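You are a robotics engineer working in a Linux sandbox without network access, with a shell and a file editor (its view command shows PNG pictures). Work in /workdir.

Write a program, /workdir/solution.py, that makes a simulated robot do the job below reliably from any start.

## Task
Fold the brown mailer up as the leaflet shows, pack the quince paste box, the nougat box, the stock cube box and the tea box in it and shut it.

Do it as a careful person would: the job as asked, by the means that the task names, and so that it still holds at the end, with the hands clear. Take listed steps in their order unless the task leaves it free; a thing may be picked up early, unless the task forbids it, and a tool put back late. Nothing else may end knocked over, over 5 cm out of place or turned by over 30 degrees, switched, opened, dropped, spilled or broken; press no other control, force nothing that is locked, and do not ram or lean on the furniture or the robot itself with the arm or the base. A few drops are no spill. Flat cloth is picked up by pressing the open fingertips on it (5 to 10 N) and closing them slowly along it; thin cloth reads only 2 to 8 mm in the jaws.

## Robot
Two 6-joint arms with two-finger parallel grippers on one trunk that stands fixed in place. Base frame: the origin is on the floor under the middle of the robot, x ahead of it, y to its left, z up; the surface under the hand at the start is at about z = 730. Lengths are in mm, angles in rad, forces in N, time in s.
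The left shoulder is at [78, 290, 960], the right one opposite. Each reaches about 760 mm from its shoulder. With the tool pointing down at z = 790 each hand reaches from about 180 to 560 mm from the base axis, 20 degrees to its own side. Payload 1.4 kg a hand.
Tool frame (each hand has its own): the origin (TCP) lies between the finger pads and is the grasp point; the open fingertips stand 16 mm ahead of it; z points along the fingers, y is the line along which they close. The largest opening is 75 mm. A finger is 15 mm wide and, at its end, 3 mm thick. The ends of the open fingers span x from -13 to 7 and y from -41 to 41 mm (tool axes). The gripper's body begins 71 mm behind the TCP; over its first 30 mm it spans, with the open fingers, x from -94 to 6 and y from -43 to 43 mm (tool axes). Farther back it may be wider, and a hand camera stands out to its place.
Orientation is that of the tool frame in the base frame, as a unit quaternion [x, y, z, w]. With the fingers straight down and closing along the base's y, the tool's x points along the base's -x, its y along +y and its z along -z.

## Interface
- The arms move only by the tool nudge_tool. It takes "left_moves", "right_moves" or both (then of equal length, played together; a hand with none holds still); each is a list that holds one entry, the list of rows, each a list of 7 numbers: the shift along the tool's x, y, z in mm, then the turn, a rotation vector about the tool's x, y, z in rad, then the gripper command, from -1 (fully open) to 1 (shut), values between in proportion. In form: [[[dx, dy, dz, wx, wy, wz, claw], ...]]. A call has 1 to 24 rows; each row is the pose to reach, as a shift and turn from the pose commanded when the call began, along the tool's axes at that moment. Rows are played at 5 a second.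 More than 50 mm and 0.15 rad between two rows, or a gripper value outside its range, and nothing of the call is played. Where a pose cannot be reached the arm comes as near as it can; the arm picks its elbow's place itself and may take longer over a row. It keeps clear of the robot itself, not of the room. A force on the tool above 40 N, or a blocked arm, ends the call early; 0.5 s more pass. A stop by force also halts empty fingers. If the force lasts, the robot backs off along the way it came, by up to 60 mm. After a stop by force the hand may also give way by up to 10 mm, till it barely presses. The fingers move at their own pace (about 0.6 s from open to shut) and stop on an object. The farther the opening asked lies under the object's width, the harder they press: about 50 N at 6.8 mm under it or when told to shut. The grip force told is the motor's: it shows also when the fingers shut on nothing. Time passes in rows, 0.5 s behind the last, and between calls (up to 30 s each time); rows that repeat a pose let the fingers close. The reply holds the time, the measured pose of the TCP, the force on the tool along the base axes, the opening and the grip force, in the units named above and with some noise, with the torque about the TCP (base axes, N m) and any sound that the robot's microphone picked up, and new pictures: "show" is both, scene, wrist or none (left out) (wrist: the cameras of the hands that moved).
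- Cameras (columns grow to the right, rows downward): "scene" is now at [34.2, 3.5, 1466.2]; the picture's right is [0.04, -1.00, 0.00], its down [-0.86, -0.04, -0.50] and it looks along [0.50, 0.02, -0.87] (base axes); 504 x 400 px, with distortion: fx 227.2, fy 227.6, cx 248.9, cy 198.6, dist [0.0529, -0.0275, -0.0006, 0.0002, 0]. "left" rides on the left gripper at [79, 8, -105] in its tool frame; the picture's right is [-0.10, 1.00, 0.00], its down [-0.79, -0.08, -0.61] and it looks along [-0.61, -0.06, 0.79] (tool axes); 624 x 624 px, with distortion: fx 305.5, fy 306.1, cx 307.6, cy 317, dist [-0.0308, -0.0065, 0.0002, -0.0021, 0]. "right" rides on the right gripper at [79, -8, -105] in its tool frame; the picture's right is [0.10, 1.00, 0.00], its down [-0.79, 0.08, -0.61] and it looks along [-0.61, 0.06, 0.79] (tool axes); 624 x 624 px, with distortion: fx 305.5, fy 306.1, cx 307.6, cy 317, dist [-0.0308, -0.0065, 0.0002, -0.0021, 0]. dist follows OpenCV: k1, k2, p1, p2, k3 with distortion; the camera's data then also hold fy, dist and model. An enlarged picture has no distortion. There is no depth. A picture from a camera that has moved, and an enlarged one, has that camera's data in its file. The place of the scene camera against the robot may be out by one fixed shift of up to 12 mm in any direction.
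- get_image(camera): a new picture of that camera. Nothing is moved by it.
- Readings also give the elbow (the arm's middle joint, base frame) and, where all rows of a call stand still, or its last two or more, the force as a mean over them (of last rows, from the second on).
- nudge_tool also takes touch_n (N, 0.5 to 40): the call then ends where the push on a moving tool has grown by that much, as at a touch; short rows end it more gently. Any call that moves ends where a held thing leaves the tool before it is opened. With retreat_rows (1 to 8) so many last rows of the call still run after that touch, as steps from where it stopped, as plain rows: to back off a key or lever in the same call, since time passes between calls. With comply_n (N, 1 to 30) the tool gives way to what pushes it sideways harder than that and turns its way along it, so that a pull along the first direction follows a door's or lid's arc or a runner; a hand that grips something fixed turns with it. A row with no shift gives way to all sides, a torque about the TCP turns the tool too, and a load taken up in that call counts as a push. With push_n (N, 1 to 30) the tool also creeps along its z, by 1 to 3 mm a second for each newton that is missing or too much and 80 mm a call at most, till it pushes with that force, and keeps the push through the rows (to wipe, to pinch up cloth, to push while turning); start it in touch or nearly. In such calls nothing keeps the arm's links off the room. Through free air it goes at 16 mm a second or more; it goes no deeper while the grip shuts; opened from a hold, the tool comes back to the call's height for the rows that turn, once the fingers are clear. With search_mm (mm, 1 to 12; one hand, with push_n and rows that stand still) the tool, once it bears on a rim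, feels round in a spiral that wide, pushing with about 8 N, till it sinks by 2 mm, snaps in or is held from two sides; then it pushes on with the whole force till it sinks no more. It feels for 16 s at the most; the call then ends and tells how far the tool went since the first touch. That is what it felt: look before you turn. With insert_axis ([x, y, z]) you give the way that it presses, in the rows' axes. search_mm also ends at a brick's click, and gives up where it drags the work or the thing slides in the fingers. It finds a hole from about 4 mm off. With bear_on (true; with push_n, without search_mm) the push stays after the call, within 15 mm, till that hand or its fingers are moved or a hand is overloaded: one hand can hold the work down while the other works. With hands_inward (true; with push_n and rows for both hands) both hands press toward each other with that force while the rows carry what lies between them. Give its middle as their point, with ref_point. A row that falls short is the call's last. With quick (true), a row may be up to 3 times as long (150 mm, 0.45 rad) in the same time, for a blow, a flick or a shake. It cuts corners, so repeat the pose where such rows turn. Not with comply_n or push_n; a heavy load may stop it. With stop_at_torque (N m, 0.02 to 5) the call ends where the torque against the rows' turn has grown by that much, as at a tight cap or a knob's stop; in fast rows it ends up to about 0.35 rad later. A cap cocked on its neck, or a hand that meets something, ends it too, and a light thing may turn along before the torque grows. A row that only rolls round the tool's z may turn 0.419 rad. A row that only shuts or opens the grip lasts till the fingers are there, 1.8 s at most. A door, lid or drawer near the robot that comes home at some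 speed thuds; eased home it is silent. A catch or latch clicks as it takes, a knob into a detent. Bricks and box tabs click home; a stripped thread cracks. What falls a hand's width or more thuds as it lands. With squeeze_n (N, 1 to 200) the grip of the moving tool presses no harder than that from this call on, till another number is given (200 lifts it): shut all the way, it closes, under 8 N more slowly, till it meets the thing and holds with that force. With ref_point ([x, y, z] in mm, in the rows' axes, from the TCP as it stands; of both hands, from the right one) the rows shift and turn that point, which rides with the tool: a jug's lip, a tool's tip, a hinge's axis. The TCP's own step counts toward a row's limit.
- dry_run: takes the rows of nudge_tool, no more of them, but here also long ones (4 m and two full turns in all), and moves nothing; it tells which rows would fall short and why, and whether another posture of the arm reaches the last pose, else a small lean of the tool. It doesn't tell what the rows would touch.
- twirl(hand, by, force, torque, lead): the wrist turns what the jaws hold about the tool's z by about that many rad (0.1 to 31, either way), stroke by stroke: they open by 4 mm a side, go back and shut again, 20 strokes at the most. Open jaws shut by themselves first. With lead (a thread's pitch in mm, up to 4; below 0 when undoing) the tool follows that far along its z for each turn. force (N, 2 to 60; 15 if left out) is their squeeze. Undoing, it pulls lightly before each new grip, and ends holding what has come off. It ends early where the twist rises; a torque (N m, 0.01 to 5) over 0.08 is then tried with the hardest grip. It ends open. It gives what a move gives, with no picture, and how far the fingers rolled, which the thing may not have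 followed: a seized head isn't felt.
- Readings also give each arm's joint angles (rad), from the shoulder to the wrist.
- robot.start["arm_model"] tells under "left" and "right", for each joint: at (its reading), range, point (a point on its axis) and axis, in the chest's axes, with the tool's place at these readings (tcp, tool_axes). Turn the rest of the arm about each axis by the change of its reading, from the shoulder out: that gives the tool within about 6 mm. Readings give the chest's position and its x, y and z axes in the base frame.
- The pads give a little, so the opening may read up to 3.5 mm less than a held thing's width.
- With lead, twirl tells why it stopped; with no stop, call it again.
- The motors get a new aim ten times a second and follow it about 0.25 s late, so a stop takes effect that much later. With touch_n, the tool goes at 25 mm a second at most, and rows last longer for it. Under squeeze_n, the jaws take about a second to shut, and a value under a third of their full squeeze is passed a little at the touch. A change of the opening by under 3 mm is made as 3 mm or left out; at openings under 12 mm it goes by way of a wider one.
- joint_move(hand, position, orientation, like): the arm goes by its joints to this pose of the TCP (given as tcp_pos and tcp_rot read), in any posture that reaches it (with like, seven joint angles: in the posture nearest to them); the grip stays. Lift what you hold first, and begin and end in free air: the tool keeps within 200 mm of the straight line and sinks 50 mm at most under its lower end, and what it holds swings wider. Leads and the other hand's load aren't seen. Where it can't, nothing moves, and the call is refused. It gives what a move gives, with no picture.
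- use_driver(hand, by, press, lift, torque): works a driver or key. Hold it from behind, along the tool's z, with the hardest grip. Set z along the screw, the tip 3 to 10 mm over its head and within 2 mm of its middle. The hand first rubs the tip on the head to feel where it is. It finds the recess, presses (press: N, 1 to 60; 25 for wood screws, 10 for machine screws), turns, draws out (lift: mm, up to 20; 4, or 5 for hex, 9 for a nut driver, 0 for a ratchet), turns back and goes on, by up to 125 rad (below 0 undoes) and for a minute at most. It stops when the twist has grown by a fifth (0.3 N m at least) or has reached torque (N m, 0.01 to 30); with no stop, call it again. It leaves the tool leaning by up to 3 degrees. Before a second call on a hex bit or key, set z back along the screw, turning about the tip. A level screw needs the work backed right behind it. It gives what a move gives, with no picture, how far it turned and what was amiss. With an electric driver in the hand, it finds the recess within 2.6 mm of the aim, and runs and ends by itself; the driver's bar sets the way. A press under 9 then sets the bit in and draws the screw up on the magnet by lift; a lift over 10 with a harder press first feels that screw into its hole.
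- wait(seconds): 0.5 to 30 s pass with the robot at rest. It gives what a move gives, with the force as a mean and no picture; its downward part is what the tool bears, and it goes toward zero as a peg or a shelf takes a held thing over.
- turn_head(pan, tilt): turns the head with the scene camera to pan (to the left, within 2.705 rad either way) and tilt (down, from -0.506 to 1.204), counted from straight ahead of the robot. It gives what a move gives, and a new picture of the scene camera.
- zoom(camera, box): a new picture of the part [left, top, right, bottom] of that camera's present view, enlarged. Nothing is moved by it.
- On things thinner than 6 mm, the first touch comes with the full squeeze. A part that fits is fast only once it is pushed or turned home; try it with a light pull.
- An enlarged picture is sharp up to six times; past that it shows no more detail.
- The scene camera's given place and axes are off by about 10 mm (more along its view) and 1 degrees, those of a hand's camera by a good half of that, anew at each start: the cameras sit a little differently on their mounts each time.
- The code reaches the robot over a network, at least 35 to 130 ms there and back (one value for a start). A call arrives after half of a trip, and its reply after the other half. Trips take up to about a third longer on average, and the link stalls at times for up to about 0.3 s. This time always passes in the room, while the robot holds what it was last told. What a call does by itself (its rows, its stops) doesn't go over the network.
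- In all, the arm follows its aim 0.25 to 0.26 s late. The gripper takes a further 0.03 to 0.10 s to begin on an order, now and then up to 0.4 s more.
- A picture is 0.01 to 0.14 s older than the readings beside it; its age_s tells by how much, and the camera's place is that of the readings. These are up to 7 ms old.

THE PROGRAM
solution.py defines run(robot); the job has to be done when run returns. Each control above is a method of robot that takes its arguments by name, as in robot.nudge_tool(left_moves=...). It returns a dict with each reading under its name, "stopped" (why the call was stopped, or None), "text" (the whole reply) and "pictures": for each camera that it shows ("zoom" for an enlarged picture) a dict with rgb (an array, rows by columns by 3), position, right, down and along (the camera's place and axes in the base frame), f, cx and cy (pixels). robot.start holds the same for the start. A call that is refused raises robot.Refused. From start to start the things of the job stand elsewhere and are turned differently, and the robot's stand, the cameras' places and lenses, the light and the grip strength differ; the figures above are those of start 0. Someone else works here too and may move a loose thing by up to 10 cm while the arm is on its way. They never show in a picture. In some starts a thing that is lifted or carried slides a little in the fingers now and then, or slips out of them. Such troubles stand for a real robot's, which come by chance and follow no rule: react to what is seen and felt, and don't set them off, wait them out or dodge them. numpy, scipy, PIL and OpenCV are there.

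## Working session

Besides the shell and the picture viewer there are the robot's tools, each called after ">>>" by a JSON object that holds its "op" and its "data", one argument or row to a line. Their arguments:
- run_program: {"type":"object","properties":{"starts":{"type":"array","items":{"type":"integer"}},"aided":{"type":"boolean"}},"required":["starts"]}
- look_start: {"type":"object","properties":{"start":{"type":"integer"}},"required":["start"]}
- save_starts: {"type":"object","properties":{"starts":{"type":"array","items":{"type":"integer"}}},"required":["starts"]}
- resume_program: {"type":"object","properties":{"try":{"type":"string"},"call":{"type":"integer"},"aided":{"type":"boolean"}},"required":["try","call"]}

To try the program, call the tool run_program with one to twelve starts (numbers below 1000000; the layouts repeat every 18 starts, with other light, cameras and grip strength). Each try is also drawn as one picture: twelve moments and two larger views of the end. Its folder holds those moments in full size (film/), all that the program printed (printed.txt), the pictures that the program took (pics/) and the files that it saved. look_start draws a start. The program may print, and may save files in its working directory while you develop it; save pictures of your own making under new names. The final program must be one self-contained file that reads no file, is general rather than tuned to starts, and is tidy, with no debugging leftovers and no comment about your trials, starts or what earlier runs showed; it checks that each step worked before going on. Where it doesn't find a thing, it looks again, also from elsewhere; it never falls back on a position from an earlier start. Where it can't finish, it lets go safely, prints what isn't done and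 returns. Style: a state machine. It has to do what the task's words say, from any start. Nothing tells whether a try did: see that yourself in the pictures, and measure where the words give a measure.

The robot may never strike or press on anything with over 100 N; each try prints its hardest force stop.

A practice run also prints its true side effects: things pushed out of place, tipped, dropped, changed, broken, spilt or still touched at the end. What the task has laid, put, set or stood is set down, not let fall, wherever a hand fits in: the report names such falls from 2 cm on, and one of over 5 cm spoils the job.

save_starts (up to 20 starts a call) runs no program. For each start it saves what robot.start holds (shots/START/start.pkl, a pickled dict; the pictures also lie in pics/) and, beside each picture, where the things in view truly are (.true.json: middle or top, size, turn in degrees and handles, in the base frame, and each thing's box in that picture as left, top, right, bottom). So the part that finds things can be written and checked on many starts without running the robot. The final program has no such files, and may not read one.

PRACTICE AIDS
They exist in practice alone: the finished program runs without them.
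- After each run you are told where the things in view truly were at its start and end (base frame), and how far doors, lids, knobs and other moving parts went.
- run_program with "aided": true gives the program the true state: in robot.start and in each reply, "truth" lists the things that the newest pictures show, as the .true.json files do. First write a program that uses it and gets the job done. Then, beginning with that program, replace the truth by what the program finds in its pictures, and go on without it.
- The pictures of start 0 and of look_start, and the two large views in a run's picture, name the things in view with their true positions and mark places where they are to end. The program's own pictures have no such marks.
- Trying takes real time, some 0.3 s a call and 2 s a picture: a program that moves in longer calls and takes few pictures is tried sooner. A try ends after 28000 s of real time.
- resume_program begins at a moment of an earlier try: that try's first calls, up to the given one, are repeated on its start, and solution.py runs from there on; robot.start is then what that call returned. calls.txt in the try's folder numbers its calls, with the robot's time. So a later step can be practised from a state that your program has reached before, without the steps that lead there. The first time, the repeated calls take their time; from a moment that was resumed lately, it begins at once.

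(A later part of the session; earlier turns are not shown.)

```bash
cd /workdir/dev; cat g_job0.py z_dev.py y_prim.py y_shift.py y_roll.py y_prop.py; for f in x16 x18 x19; do echo "#### $f"; cat $f.py; done
```

```text
def tilted(azimuth, tilt, roll=0.0):
    """Tool leaning from straight down toward the azimuth (degrees), then rolled about its own z."""
    return rot(np.array([sind(azimuth), -cosd(azimuth), 0]) * math.radians(tilt)) @ DOWN @ rot([0, 0, math.radians(roll)])


class Job:
    def __init__(self, robot):
        self.rig = Rig(robot)
        self.base = None

    def park_pose(self, hand):
        return pose(DOWN, (290, 470 * SIDE[hand], 960))

    def park(self, *hands):
        self.rig.play(*[self.rig.track(h).swing(self.park_pose(h), 75) for h in hands or SIDE])

    def survey(self):
        rig = self.rig
        self.park()
        view = rig.look([(150, -650, TABLE), (150, 650, TABLE), (800, -650, TABLE), (800, 650, TABLE)])
        base, score = spot_blank(view)
        view = rig.look(edge_points(panel_poses(base, {})), 40)
        rig.eye, self.base, share = settle_eye(view, base)
        print('blank', self.base[:3, 3], math.degrees(yaw_of(self.base)), score, share)

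    def calibrate(self):
        rig = self.rig
        x, y = carry(self.base, (*BLANK_MIDDLE, 0))[:2]
        x = min(x, 440)
        for hand, s in SIDE.items():
            views = []
            for dx, dy, z, azimuth, tilt, roll in ((-120, 60, 900, 0, 0, 0), (-30, 170, 850, 0, 0, 85), (-70, 190, 810, -90, 50, 0),
                                                   (-160, 40, 820, -20, 45, 70), (-60, -60, 830, -90, 15, -60),
                                                   (-140, 0, 820, 0, 35, -50), (-30, 60, 840, -150, 25, 10),
                                                   (-90, 20, 800, 0, 0, 20)):
                try:
                    track = rig.track(hand).swing(pose(tilted(s * azimuth, tilt, s * roll), (max(x + dx, 310), y + s * dy, z)))
                except Trouble as e:
                    print(e)
                    continue
                balls = [track.arm.balls(q, 75) for q, _, _ in track.rows]
                if min(body_room(b) for b in balls) < 25 or min((b[:, 2] - b[:, 3]).min() for b in balls) < TABLE + 35:
                    print('skip', dx, dy); continue
                rig.play(track.hold(2), show="wrist")
                views.append(rig.hand_view(hand))
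                views[-1].poses = panel_poses(self.base, {})
                keep(views[-1].rgb, hand); print(rig.lag(hand), end='')
            self.park(hand)
            print(hand, calibrate(rig.arms[hand], views), [len(v.rim[0]) for v in views])

    def at(self, u, v, w):
        return carry(self.base, (u, v, w - HALF))

    def way(self, u, v, w):
        return self.base[:3, :3] @ np.array([u, v, w], float)

    def grip(self, R, point, place):
        """The tool pose with orientation R that puts this point of the tool at the place."""
        return pose(R, place - R @ np.array(point, float))

    def room(self, arm, q, opening):
        """Clearance of an arm at these joints from all that is known to stand about."""
        balls, other = arm.balls(q, opening), self.rig.arms[OTHER[arm.hand]]
        return min(body_room(balls), (balls[:, 2] - balls[:, 3]).min() - TABLE - 10,
                   room_between(balls, other.balls(other.q, other.opening)) - 10,
                   *room_to_panels(balls, panel_poses(self.base, self.angles)).values())

    def reach(self, hand, goal, opening):
        """A track through free air to the pose."""
        arm = self.rig.arms[hand]
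        end, miss = arm.solve(goal)
        if miss > 3:
            raise Trouble(f"the {hand} hand cannot reach {goal[:3, 3].round()}")
        wide = max(opening, arm.opening)
        ends = [(q, self.room(arm, q, wide)) for q in (arm.q, end)]

        def lack(path):
            worst = 0.0
            for a, b in zip(path, path[1:]):
                for q in np.linspace(a, b, 2 + int(np.abs(b - a).max() / 0.09))[1:]:
                    need = min(25, *[room - 3 + 25 * np.abs(q - at).max() for at, room in ends])
                    worst = max(worst, need - self.room(arm, q, wide))
                    if worst > best[0]:
                        return worst
            return worst

        def ways_off(q):
            T = arm.tool(q)
            steps = [UP * h + np.array([0, arm.side * y, 0]) - T[:3, 2] * back for h, y, back in
                     ((0, 0, 70), (90, 0, 0), (40, 90, 30), (170, 40, 0), (60, 190, 0))]
            return [[]] + [[arm.solve(shifted(T, d), q)[0]] for d in steps]

        aside = [[]] + [[arm.solve(pose(tilted(0, 25), (x, arm.side * y, z)))[0]] for x, y, z in ((300, 330, 930), (330, 180, 1020))]
        paths = [[arm.q, *a, *m, *b, end] for a in ways_off(arm.q) for m in aside for b in ways_off(end)]
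        best = (np.inf, None)
        for path in sorted(paths, key=lambda p: (np.abs(np.diff(p, axis=0)) * (2, 2, 2, 1, 1, 0.5)).max(1).sum() + 0.05 * len(p)):
            best = min(best, (lack(path), path), key=lambda found: found[0])
            if best[0] == 0:
                break
        if best[0] > 15:
            raise Trouble(f"the {hand} hand finds no free way to {goal[:3, 3].round()}")
        track = self.rig.track(hand)
        for q in best[1][1:]:
            track.swing(q, opening)
        return track

# ================================================================ development harness
import pickle, time, os
from PIL import Image
np.set_printoptions(precision=1, suppress=True, linewidth=190)
SHORT = {'front wall':'front','back wall':'back','lid':'lid','tuck flap':'tuck'}
for _h in SIDE:
    SHORT.update({_h+' outer wall':_h+' outer',_h+' wall top':_h+' top',_h+' inner wall':_h+' inner',_h+' lid wing':_h+' wing',_h+' front ear':_h+' front ear',_h+' back ear':_h+' back ear'})
def abbr(n): return n.replace('left ','L').replace('right ','R').replace('front ear','fe').replace('back ear','be')
class Counted:
    def __init__(s, robot, n=0):
        s.r = robot; s.n = n; s.start = robot.start; s.Refused = robot.Refused; s.ang = {}; s.truth = {}; s.last = robot.start
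    def __getattr__(s, name):
        f = getattr(s.r, name)
        def g(**k):
            s.n += 1
            r = f(**k)
            if r.get('truth') and r.get('pictures'): s.last = r
            ex = [l for l in r['text'].split('\n') if not l.startswith(('left_','right_','time','chest','head','left joints','right joints')) and l.strip() and name!='dry_run']
            if ex and name not in ('zoom','get_image'): print('   <%d>'%s.n, ' | '.join(ex)[:300])
            return r
        return g
def truth(reply):
    th = {t['name']: t for t in reply.get('truth', [])}
    return th, {SHORT[n[13:]]: t['now'] for n, t in th.items() if 'now' in t}
def say(rig, tag=''):
    th, ang = truth(rig.robot.last); m = th.get('brown mailer', {})
    print(f'[{rig.robot.n}] {tag}', m.get('centre'), m.get('yaw'), m.get('tilt'), ' '.join(f'{abbr(n)}={a:.0f}' for n, a in sorted(ang.items()) if abs(a) > 1.2 and not any(k in n for k in HIDE)))
def sketch(view, im, base=None, ang={}, col=(0,255,255)):
    for n, T in panel_poses(base, ang).items():
        P = np.array(PANELS[n][3], float); P = np.c_[P, np.zeros(len(P))]
        cv2.polylines(im, [np.round(view.project(carry(T, P)) * 8).astype('i4')], True, col, 1, cv2.LINE_AA, 3)
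SHOTS = []; HIDE = []
def keep(im, tag):
    im = (255 * (im / 255.) ** .75).astype('u1'); cv2.putText(im, tag, (4, 16), 0, .55, (255, 255, 0), 2); SHOTS.append(cv2.resize(im, (int(400*im.shape[1]/im.shape[0]),400), interpolation=cv2.INTER_AREA))
def snap(rig, tag, P, margin=120):
    v = rig.look(np.array(P, float), margin); keep(v.rgb, f'{rig.robot.n} {tag}'); say(rig, tag); return v
def wsnap(rig, hand, tag):
    r = rig.robot.get_image(camera=hand); keep(r['pictures'][hand]['rgb'][60:460,60:564], f'{rig.robot.n} {tag} {hand}'); say(rig, tag)
def sheets(per=12, cols=4):
    for k in range(0, len(SHOTS), per):
        S = [cv2.resize(s, (440, 350), interpolation=cv2.INTER_AREA) for s in SHOTS[k:k + per]]; S += [S[0] * 0] * (-len(S) % cols)
        Image.fromarray(np.vstack([np.hstack(S[i:i + cols]) for i in range(0, len(S), cols)])).save(f'sheet{k // per}.png')
def checkpoint(job, name):
    r = job.rig.robot; job.rig.robot = None; rep = job.rig.reply
    job.rig.reply = {k: v for k, v in rep.items() if k != 'pictures'}
    def plain(o): return dict(o.__dict__)
    st = dict(job=dict(plain(job), rig=None), rig=dict(plain(job.rig), arms=None), arms={h: plain(a) for h, a in job.rig.arms.items()}, n=r.n)
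    pickle.dump(st, open(f'ck_{name}.pkl', 'wb')); job.rig.robot = r; job.rig.reply = rep; print(f'CHECKPOINT {name} call {r.n}')
def restore(cls, robot, path):
    st = pickle.load(open(path, 'rb'))
    def mk(c, d): o = c.__new__(c); o.__dict__.update(d); return o
    job = mk(cls, st['job']); job.rig = mk(Rig, st['rig']); job.rig.arms = {h: mk(Arm, d) for h, d in st['arms'].items()}
    for a in job.rig.arms.values():
        a.force = wrench(a.__dict__.get('force', np.zeros(3))); a.__dict__.setdefault('sent', a.q); a.__dict__.setdefault('trim', np.zeros(6))
    job.rig.robot = Counted(robot, st['n']); return job
def wzoom(rig, hand, tag, P, half=60):
    arm = rig.arms[hand]; lens = {k: v for k, v in dict(f=305.5, cx=307.6, cy=317).items()}
    c = project(lens, rig.where(hand) @ arm.lens, np.array(P, float))
    r = rig.robot.zoom(camera=hand, box=[int(c[0] - half), int(c[1] - half * .8), int(c[0] + half), int(c[1] + half * .8)])
    keep(r['pictures']['zoom']['rgb'], f'{rig.robot.n} {tag}')
def tell(job, hand, tag, pic=1, P=((0, 200, 20), (0, -100, 20), (0, 60, 200)), point=(0, 0, 16), margin=60):
    rig = job.rig; B = job.base[:3, :3]
    p = carry(inv(job.base) @ rig.where(hand), point) + [0, 0, HALF]
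    print(tag, 'tip', p.round(), 'lag', (rig.lag(hand) @ B).round(), 'F', (np.array(rig.reply[hand + '_contact_force']) @ B).round(), end=' ')
    v = rig.look(np.array([job.at(*p) for p in P]), margin); say(rig)
    if pic: keep(v.rgb, f'{rig.robot.n} {tag}')
    return v
def sync(job, tag, loose=('back', 'lid'), pic=1):
    rig = job.rig; poses = panel_poses(job.base, job.angles)
    view = rig.look(edge_points(poses), 10); t0 = time.time()
    b, a, share = fit_mailer(view, job.base, job.angles, loose)
    print(tag, 'fit', b[:2, 3], '%.1f' % math.degrees(yaw_of(b)), 'moved', (inv(job.base) @ b)[:2, 3], {abbr(k): round(a[k]) for k in loose}, 'share %.2f' % share, end=' '); say(rig)
    job.base = b; job.angles = a
    if pic:
        im = view.rgb.copy(); sketch(view, im, b, a)
        for p in find_rim(view, view.camera, panel_poses(b, a), 3)[0][1]: cv2.circle(im, tuple(p.round().astype(int).tolist()), 1, (255, 0, 0), -1)
        keep(im, f'{rig.robot.n} {tag}')
def pin(job, hand, u, v, azimuth, pitch, xdir, N, H=0):
    rig, at, way = job.rig, job.at, job.way
    R = axes(way(cosd(azimuth) * cosd(pitch), sind(azimuth) * cosd(pitch), -sind(pitch)), x=way(*xdir))
    P = lambda w: job.grip(R, (0, 0, 16), at(u, v, w))
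    rig.play(rig.track(hand).swing(P(70), 0).line(P(12), step=15).hold(1).line(P(4), step=3).press(way(H * cosd(azimuth), H * sind(azimuth), -N)).hold(1))
def unpin(job, hand, back=(0, 0, 70)):
    rig = job.rig; T = rig.arms[hand].tool()
    rig.play(rig.track(hand).press((0, 0, 0)).line(shifted(T, UP * 10), shifted(T, job.way(*back))))
def pry(job, hand, e, out, xdir, radius, H, V, angles, a=80, W=50):
    rig, at, way = job.rig, job.at, job.way; out = np.array(out, float)
    R = axes(way(*(-out * cosd(a)), -sind(a)), x=way(*xdir)); low = -np.sign(R[2, 1]); pt = (0, low * W / 2, 16)
    tip = lambda d, w: job.grip(R, pt, at(*(e + out * d), w + 3 * cosd(a)))
    rig.play(rig.track(hand).swing(tip(10, 50), W).line(tip(6, 7), step=12).line(tip(6, 1), step=3).hold(1).line(tip(-9, 1), step=3).hold(1))
    rig.play(rig.track(hand).line(tip(-4, 1), force=way(*(-out * 4), -1)).press(way(*(-out * H), -1), 3).hold(1))
    view = [(*e, 0), (*(e - out * 100), 30)]
    tell(job, hand, 'load', 0, view, pt)
    arc = lambda th, sink=5: tip((radius - sink) * cosd(th) - radius, 1 + (radius - sink) * sind(th))
    for th in angles:
        f = V * min(1, th / 14)
        rig.play(rig.track(hand).line(arc(th), step=3, force=way(*(-out * (H * cosd(th) + f * sind(th))), f * cosd(th) - H * sind(th))))
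        tell(job, hand, f'pry{th}', th == angles[-1], view, pt)
    rig.play(rig.track(hand).press((0, 0, 0), 3).line(arc(th, -15), tip(20, radius), tip(20, 90), step=10)); tell(job, hand, 'rel', 1, view, pt)
def lift_lid(job, hand, xdir, H=10, a=80, W=50, top=105):
    rig, at, way = job.rig, job.at, job.way
    R = axes(way(0, -cosd(a), -sind(a)), x=way(*xdir)); low = -np.sign(R[2, 1]); pt = (0, low * W / 2, 16)
    tip = lambda v, w: job.grip(R, pt, at(0, v, w + 3 * cosd(a)))
    t = rig.track(hand).swing(tip(285, 50), W).line(tip(281, 7), step=12).line(tip(281, 1), step=3).hold(1).line(tip(266, 1), step=3).hold(1)
    t.line(tip(271, 1), force=way(0, -4, -1)).press(way(0, -H, -1), 2).hold(1)
    for h in np.arange(7, top + 1, 7):
        v = 271 - h * h / 330; c = unit([v - 85, h])
        t.line(tip(v, h), force=way(0, -H * c[0] - 1.5 * c[1], 1.5 * c[0] - H * c[1]))
    rig.play(t); tell(job, hand, 'top', 1, point=pt)
    rig.play(rig.track(hand).press((0, 0, 0), 3).line(tip(275, top + 5), tip(330, top + 5), step=10)); tell(job, hand, 'rel', 1, point=pt)
def lift_base(job, hand, xdir, H=10, V=2, a=80, W=50, top=70, u=35):
    rig, at, way = job.rig, job.at, job.way
    R = axes(way(0, cosd(a), -sind(a)), x=way(*xdir)); low = -np.sign(R[2, 1]); pt = (0, low * W / 2, 16)
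    tip = lambda v, w: job.grip(R, pt, at(u, v, w + 3 * cosd(a)))
    t = rig.track(hand).swing(tip(-123, 50), W).line(tip(-119, 7), step=12).line(tip(-119, 1), step=3).hold(1).line(tip(-104, 1), step=3).hold(1)
    t.line(tip(-109, 1), force=way(0, 4, -1)).press(way(0, H, -1), 2).hold(1)
    arc = lambda th, r=165: tip(56.5 - r * cosd(th), 1 + r * sind(th))
    for th in np.arange(2.5, top + 1, 2.5):
        f = V * min(1, th / 15)
        t.line(arc(th), force=way(0, H * cosd(th) + f * sind(th), f * cosd(th) - H * sind(th)))
        if th % 10 == 0: rig.play(t); tell(job, hand, f'lift{th}', th in (30, 70), point=pt); t = rig.track(hand)
    rig.play(rig.track(hand).line(arc(top - 15), force=way(0, 5 * cosd(top - 15), -5 * sind(top - 15)), step=10).line(arc(top - 30, 170), force=(0, 0, 0), step=10).line(arc(top - 30, 240))); tell(job, hand, 'rel', 1, point=pt)
def shift(job, hand, su, sv, goal, N=3.0, W=14, tilt=9, flip=1, lean=1):
    rig = job.rig
    base = job.base
    R = axes(np.array([lean * su * sind(tilt), 0, -cosd(tilt)]), x=np.array([0, -flip, 0.]))
    low = -np.sign(R[2, 1]); key = (0, low * (W / 2 + 1.4), 16)
    local = lambda du, w: job.grip(R, key, np.array([su * 91.7 + du, sv * 29.5, w - HALF]))
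    rig.play(rig.track(hand).swing(base @ local(0, 50), W).line(base @ local(0, 10), step=12).hold(2))
    rig.play(rig.track(hand).line(base @ local(0, 1), step=3).press((0, 0, -N), 2).line(base @ local(-6, 1), base @ local(6, 1), base @ local(0, 1), step=3).hold(2))
    mid = pose(None, (*BLANK_MIDDLE, 0))
    d, a = gap(base @ mid, goal @ mid); n = int(max(d, a * 120) / 6) + 1
    P = [blend(base @ mid, goal @ mid, i / n) @ inv(mid) @ local(0, 1) for i in range(n + 1)]
    t = rig.track(hand)
    for A, B in zip(P, P[1:]):
        t.line(B, force=0.5 * N * unit(carry(B, key) - carry(A, key)) - N * UP)
    rig.play(t.hold(2))
    rig.play(rig.track(hand).press((0, 0, 0), 2).line(goal @ local(0, 60), step=15)); job.park(hand)
    view = snap(rig, 'after', carry(goal, RIM), 60)
    b, score = spot_blank(view); job.base, share = fit_blank(view, b)
    print('goal', goal[:2, 3], math.degrees(yaw_of(goal)), 'got', job.base[:2, 3], math.degrees(yaw_of(job.base)), share)
def pin2(job, hand, u, v, pitch, N, H=0, lean=0.2):
    rig, at, way = job.rig, job.at, job.way
    R = axes(way(-lean, -cosd(pitch), -sind(pitch)), x=way(1, 0, 0))
    P = lambda w: job.grip(R, (0, 0, 16), at(u, v, w))
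    rig.play(rig.track(hand).swing(P(70), 0).line(P(12), step=15).hold(1).line(P(4), step=3).press(way(0, -H, -N)).hold(1))
def hold_front(job, be, al, lean=27, u=0, r=24):
    d = np.array([0, -cosd(al), sind(al)]); P = np.array([u, 56.5 - 113 * cosd(be), HALF + 113 * sind(be)]) + r * d
    R = axes(job.way(*(-d * cosd(lean) - np.array([sind(lean), 0, 0]))), x=job.way(1, 0, 0))
    return job.grip(R, (0, 0, 16), job.at(*P))
def load_front(job, al, fv, fw, M=0, r=24):
    F = np.array([0, fv, fw]); m = np.cross(-r * np.array([0, -cosd(al), sind(al)]), F) + np.array([-M, 0, 0])
    return np.r_[job.way(*F), job.way(*m)]
def roll_rows(job, t, angles):
    for be in angles:
        H = min(10, be / 9, 10 - (be - 110) / 10); V = 2.7
        t.line(hold_front(job, be, min(be, 132)), step=12, force=load_front(job, be, H * cosd(be) + V * sind(be), V * cosd(be) - H * sind(be)))
    return t
def unroll_rows(job, t):
    for be in (130, 120, 110, 100, 90, 80):
        f = (be - 80) / 60; t.line(hold_front(job, be, be), step=12, force=load_front(job, be, f * (8 * cosd(be) + 2 * sind(be)), f * (2 * cosd(be) - 8 * sind(be))))
    return t
def prop_ear(job, hand, top=-140, al=60):
    rig = job.rig; s = -SIDE[hand]; holder = OTHER[hand]
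    rig.play(rig.track(holder).line(grip_front(job, al, 1, 0), force=hold_load(job, al, 10, 0)).hold(1))
    def P(e, off=-6.5):
        a, n = 44 * cosd(e) + off * sind(e), 44 * sind(e) - off * cosd(e)
        at = np.array([s * (95 + a), 60 - n, np.interp(-e, (10, 60), (7.5, 14))])
        return job.base @ job.grip(side_tool(s, 37, np.interp(-e, (60, 140), (0, -25))), (0, 0, 14), at)
    push = lambda e, f: -f * job.way(-s * sind(e), -cosd(e), 0)
    A = P(0, -20)
    t = job.reach(hand, shifted(A, job.way(s * 35, 0, 45)), 0).line(A, step=15)
    for e in np.linspace(0, top, 11):
        t.line(P(e), force=push(e, 1.8 * min(1, -e / 20)))
    rig.play(t.hold(1)); tell(job, hand, f'prop', 1, BOX2)
    t = rig.track(hand)
    for e in (-120, -100, -80, -60, -45):
        t.line(P(e), force=push(e, max(0, (-e - 65) / 35)))
    rig.play(t.line(shifted(P(-45), job.way(s * 35, 0, 45)))); tell(job, hand, 'out', 1, BOX2)
    job.angles[hand + ' back ear'] = -60
BOX2 = ((150, -60, 0), (-100, -60, 0), (-100, 60, 0), (150, 120, 0), (100, 60, 100))
#### x16
def grasps(arm, box, places):
    for tilt in (0, 10, -10, 20, -20, 30, -30, 40, -40, 50, -50):
        for flip in (0, np.pi):
            G = pose(rot([0, math.radians(tilt), 0]) @ rot([0, 0, flip]) @ DOWN, (0, 0, 0))
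            G[:3, 3] = (0, 0, -5 + 6 * abs(sind(tilt))) - G[:3, 2] * 16 + G[:3, 2] * np.array([1,1,0]) * 6
            for P in places:
                q, miss = arm.solve(box @ G)
                if miss < 1 and all(arm.solve(shifted(B @ G, UP * h))[1] < 1 for B, h in ((box, 45), (P, 0), (P, 45))):
                    yield G, P
def run(robot):
    job = restore(Job, robot, '/workdir/runs/008_start11/ck_cal.pkl'); rig = job.rig
    try:
        view = rig.look([(150, -650, TABLE), (150, 650, TABLE), (800, -650, TABLE), (800, 650, TABLE)]); keep(view.rgb, 'all')
        for name, hand, x in (('nougat box', 'right', 330), ('tea box', 'right', 470), ('stock cube box', 'left', 330), ('quince paste box', 'left', 470)):
            near = spot_box(view, name); v = rig.look(near, 75); keep(v.rgb, name)
            box = fit_box(v, name, near); print(name, box[:3, 3], math.degrees(yaw_of(box)))
            G, P = next(grasps(rig.arms[hand], box, [flat_pose(x, SIDE[hand] * 430, a, box[2, 3]) for a in (0, np.pi)]))
            A, B = box @ G, P @ G
            rig.play(rig.track(hand).swing(shifted(A, UP * 45), 75).line(A, step=12).hold(1).hold(4, BOXES[name][1] - 8))
            print(rig.reply[hand + '_gripper_width'], rig.reply[hand + '_finger_force'])
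            rig.play(rig.track(hand).line(shifted(A, UP * 35), step=15).swing(shifted(B, UP * 35)).line(B, step=10).hold(2).hold(3, 75).line(shifted(B, UP * 45)))
            job.park(hand)
        P = lambda x, y, psi: flat_pose(x, y, math.radians(psi - 90), TABLE + HALF)
        shift(job, 'left', -1, 1, P(390, 80, -95))
        checkpoint(job, 'side')
    finally:
        sheets()
#### x18
def run(robot):
    job = restore(Job, robot, '/workdir/runs/025_start11/ck_side.pkl'); rig = job.rig
    try:
        at, way = job.at, job.way
        pin(job, 'right', 35, 78, -90, 45, (1, 0, 0), 20, 4)
        lift_base(job, 'left', (1, 0, 0))
        unpin(job, 'right', (0, 120, 150)); job.park('right'); tell(job, 'right', 'free')
        checkpoint(job, 'vee')
        def P(th, p):
            return job.grip(axes(way(0, cosd(p), -sind(p)), x=way(1, 0, 0)), (0, 0, 16), at(0, 56.5 - 90 * cosd(th), 3 + 90 * sind(th)))
        rig.play(rig.track('left').line(shifted(P(60, 80), UP * 90), opening=0).line(P(55, 80)))
        for th, p in ((35, 75), (20, 60), (10, 50), (1, 40)):
            rig.play(rig.track('left').line(P(th, p), step=8).hold(1)); tell(job, 'left', f'tip{th}', th in (20, 1))
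        rig.play(rig.track('left').press(way(0, 4, -18)).hold(1))
        def polar(th, r, p=None):
            p = np.clip(th - 30, 28, 70) if p is None else p
            return job.grip(axes(way(-0.25 * cosd(p), -cosd(p), -sind(p)), x=way(1, 0, 0)), (0, 0, 16), at(0, 56.5 + r * cosd(th), HALF + r * sind(th)))
        rig.play(rig.track('right').swing(polar(12, 240, 25), 0).line(polar(8, 140, 24), polar(16, 50, 22), step=15).hold(1)); tell(job, 'right', 'in')
        r = 46
        for th, p in ((35, 20), (50, 22), (70, 35), (90, 50), (110, 65), (124, 70)):
            rig.play(rig.track('right').line(polar(th, r, p), step=6, force=5 * way(0, -sind(th), cosd(th))).hold(1)); tell(job, 'right', f'th{th}', th in (50, 124))
        unpin(job, 'left', (0, -170, 40)); job.park('left')
        for th, f in ((130, 6), (136, 9), (140, 13)):
            rig.play(rig.track('right').line(polar(th, r), step=12, force=f * way(0, -sind(th + 10), cosd(th + 10))).hold(1)); tell(job, 'right', f'th{th}', th == 140)
        for th, f in ((120, 2), (100, 0), (60, 0)):
            rig.play(rig.track('right').line(polar(th, r, 55 if th > 70 else 40), step=12, force=f * way(0, -sind(th), cosd(th))).hold(1)); tell(job, 'right', f'th{th}', th in (60,))
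        rig.play(rig.track('right').line(polar(45, 130, 60), polar(65, 290, 80)))
        checkpoint(job, 'back')
    finally:
        sheets()
#### x19
def run(robot):
    job = restore(Job, robot, '/workdir/runs/035_start11/ck_pinched.pkl'); rig = job.rig
    try:
        at, way = job.at, job.way
        P = lambda x, y, psi: flat_pose(x, y, math.radians(psi - 90), TABLE + HALF)
        def roll(t, be):
            H = min(10, be / 9, 10 - (be - 110) / 10); V = 2.7
            return t.line(hold_front(job, be, be), step=12, force=load_front(job, be, H * cosd(be) + V * sind(be), V * cosd(be) - H * sind(be)))
        for goal in (45, 72, 92):
            t = rig.track('left')
            for be in (goal - 20, goal - 10, goal): roll(t, be)
            rig.play(t.hold(1))
        print('room', room_between(*[a.balls(a.q, 0) for a in rig.arms.values()]))
        unpin(job, 'right', (0, 140, 30)); job.park('right')
        for be in (102, 115, 128, 138):
            rig.play(roll(rig.track('left'), be).hold(1))
        rig.play(rig.track('left').press(load_front(job, 138, -4, -13)).hold(1)); tell(job, 'left', 'press')
        t = rig.track('left')
        for be in (130, 120, 110, 100, 90, 80):
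            f = (be - 80) / 60; t.line(hold_front(job, be, be), step=12, force=load_front(job, be, f * (8 * cosd(be) + 2 * sind(be)), f * (2 * cosd(be) - 8 * sind(be))))
        rig.play(t.hold(1)); tell(job, 'left', 'back')
        for goal in (50, 20, 0):
            t = rig.track('left')
            for be in (goal + 20, goal + 10, goal):
                M = min(300, (80 - be) * 13); t.line(hold_front(job, be, 80), step=12, force=load_front(job, 80, 0, -2 - M / 113 / max(cosd(be), .5), M))
            rig.play(t.hold(1)); tell(job, 'left', f'down{goal}', goal != 20)
        checkpoint(job, 'down')
        for al in (100, 112, 120):
            rig.play(rig.track('left').line(hold_front(job, 0, al), force=load_front(job, al, 0, -6, 300)).hold(1)); tell(job, 'left', f'front{al}', al == 120)
        rig.play(rig.track('left').line(hold_front(job, 0, 90), force=load_front(job, 90, 0, -6, 130)).hold(1)); tell(job, 'left', f'front90')
        checkpoint(job, 'up')
    finally:
        sheets()
```

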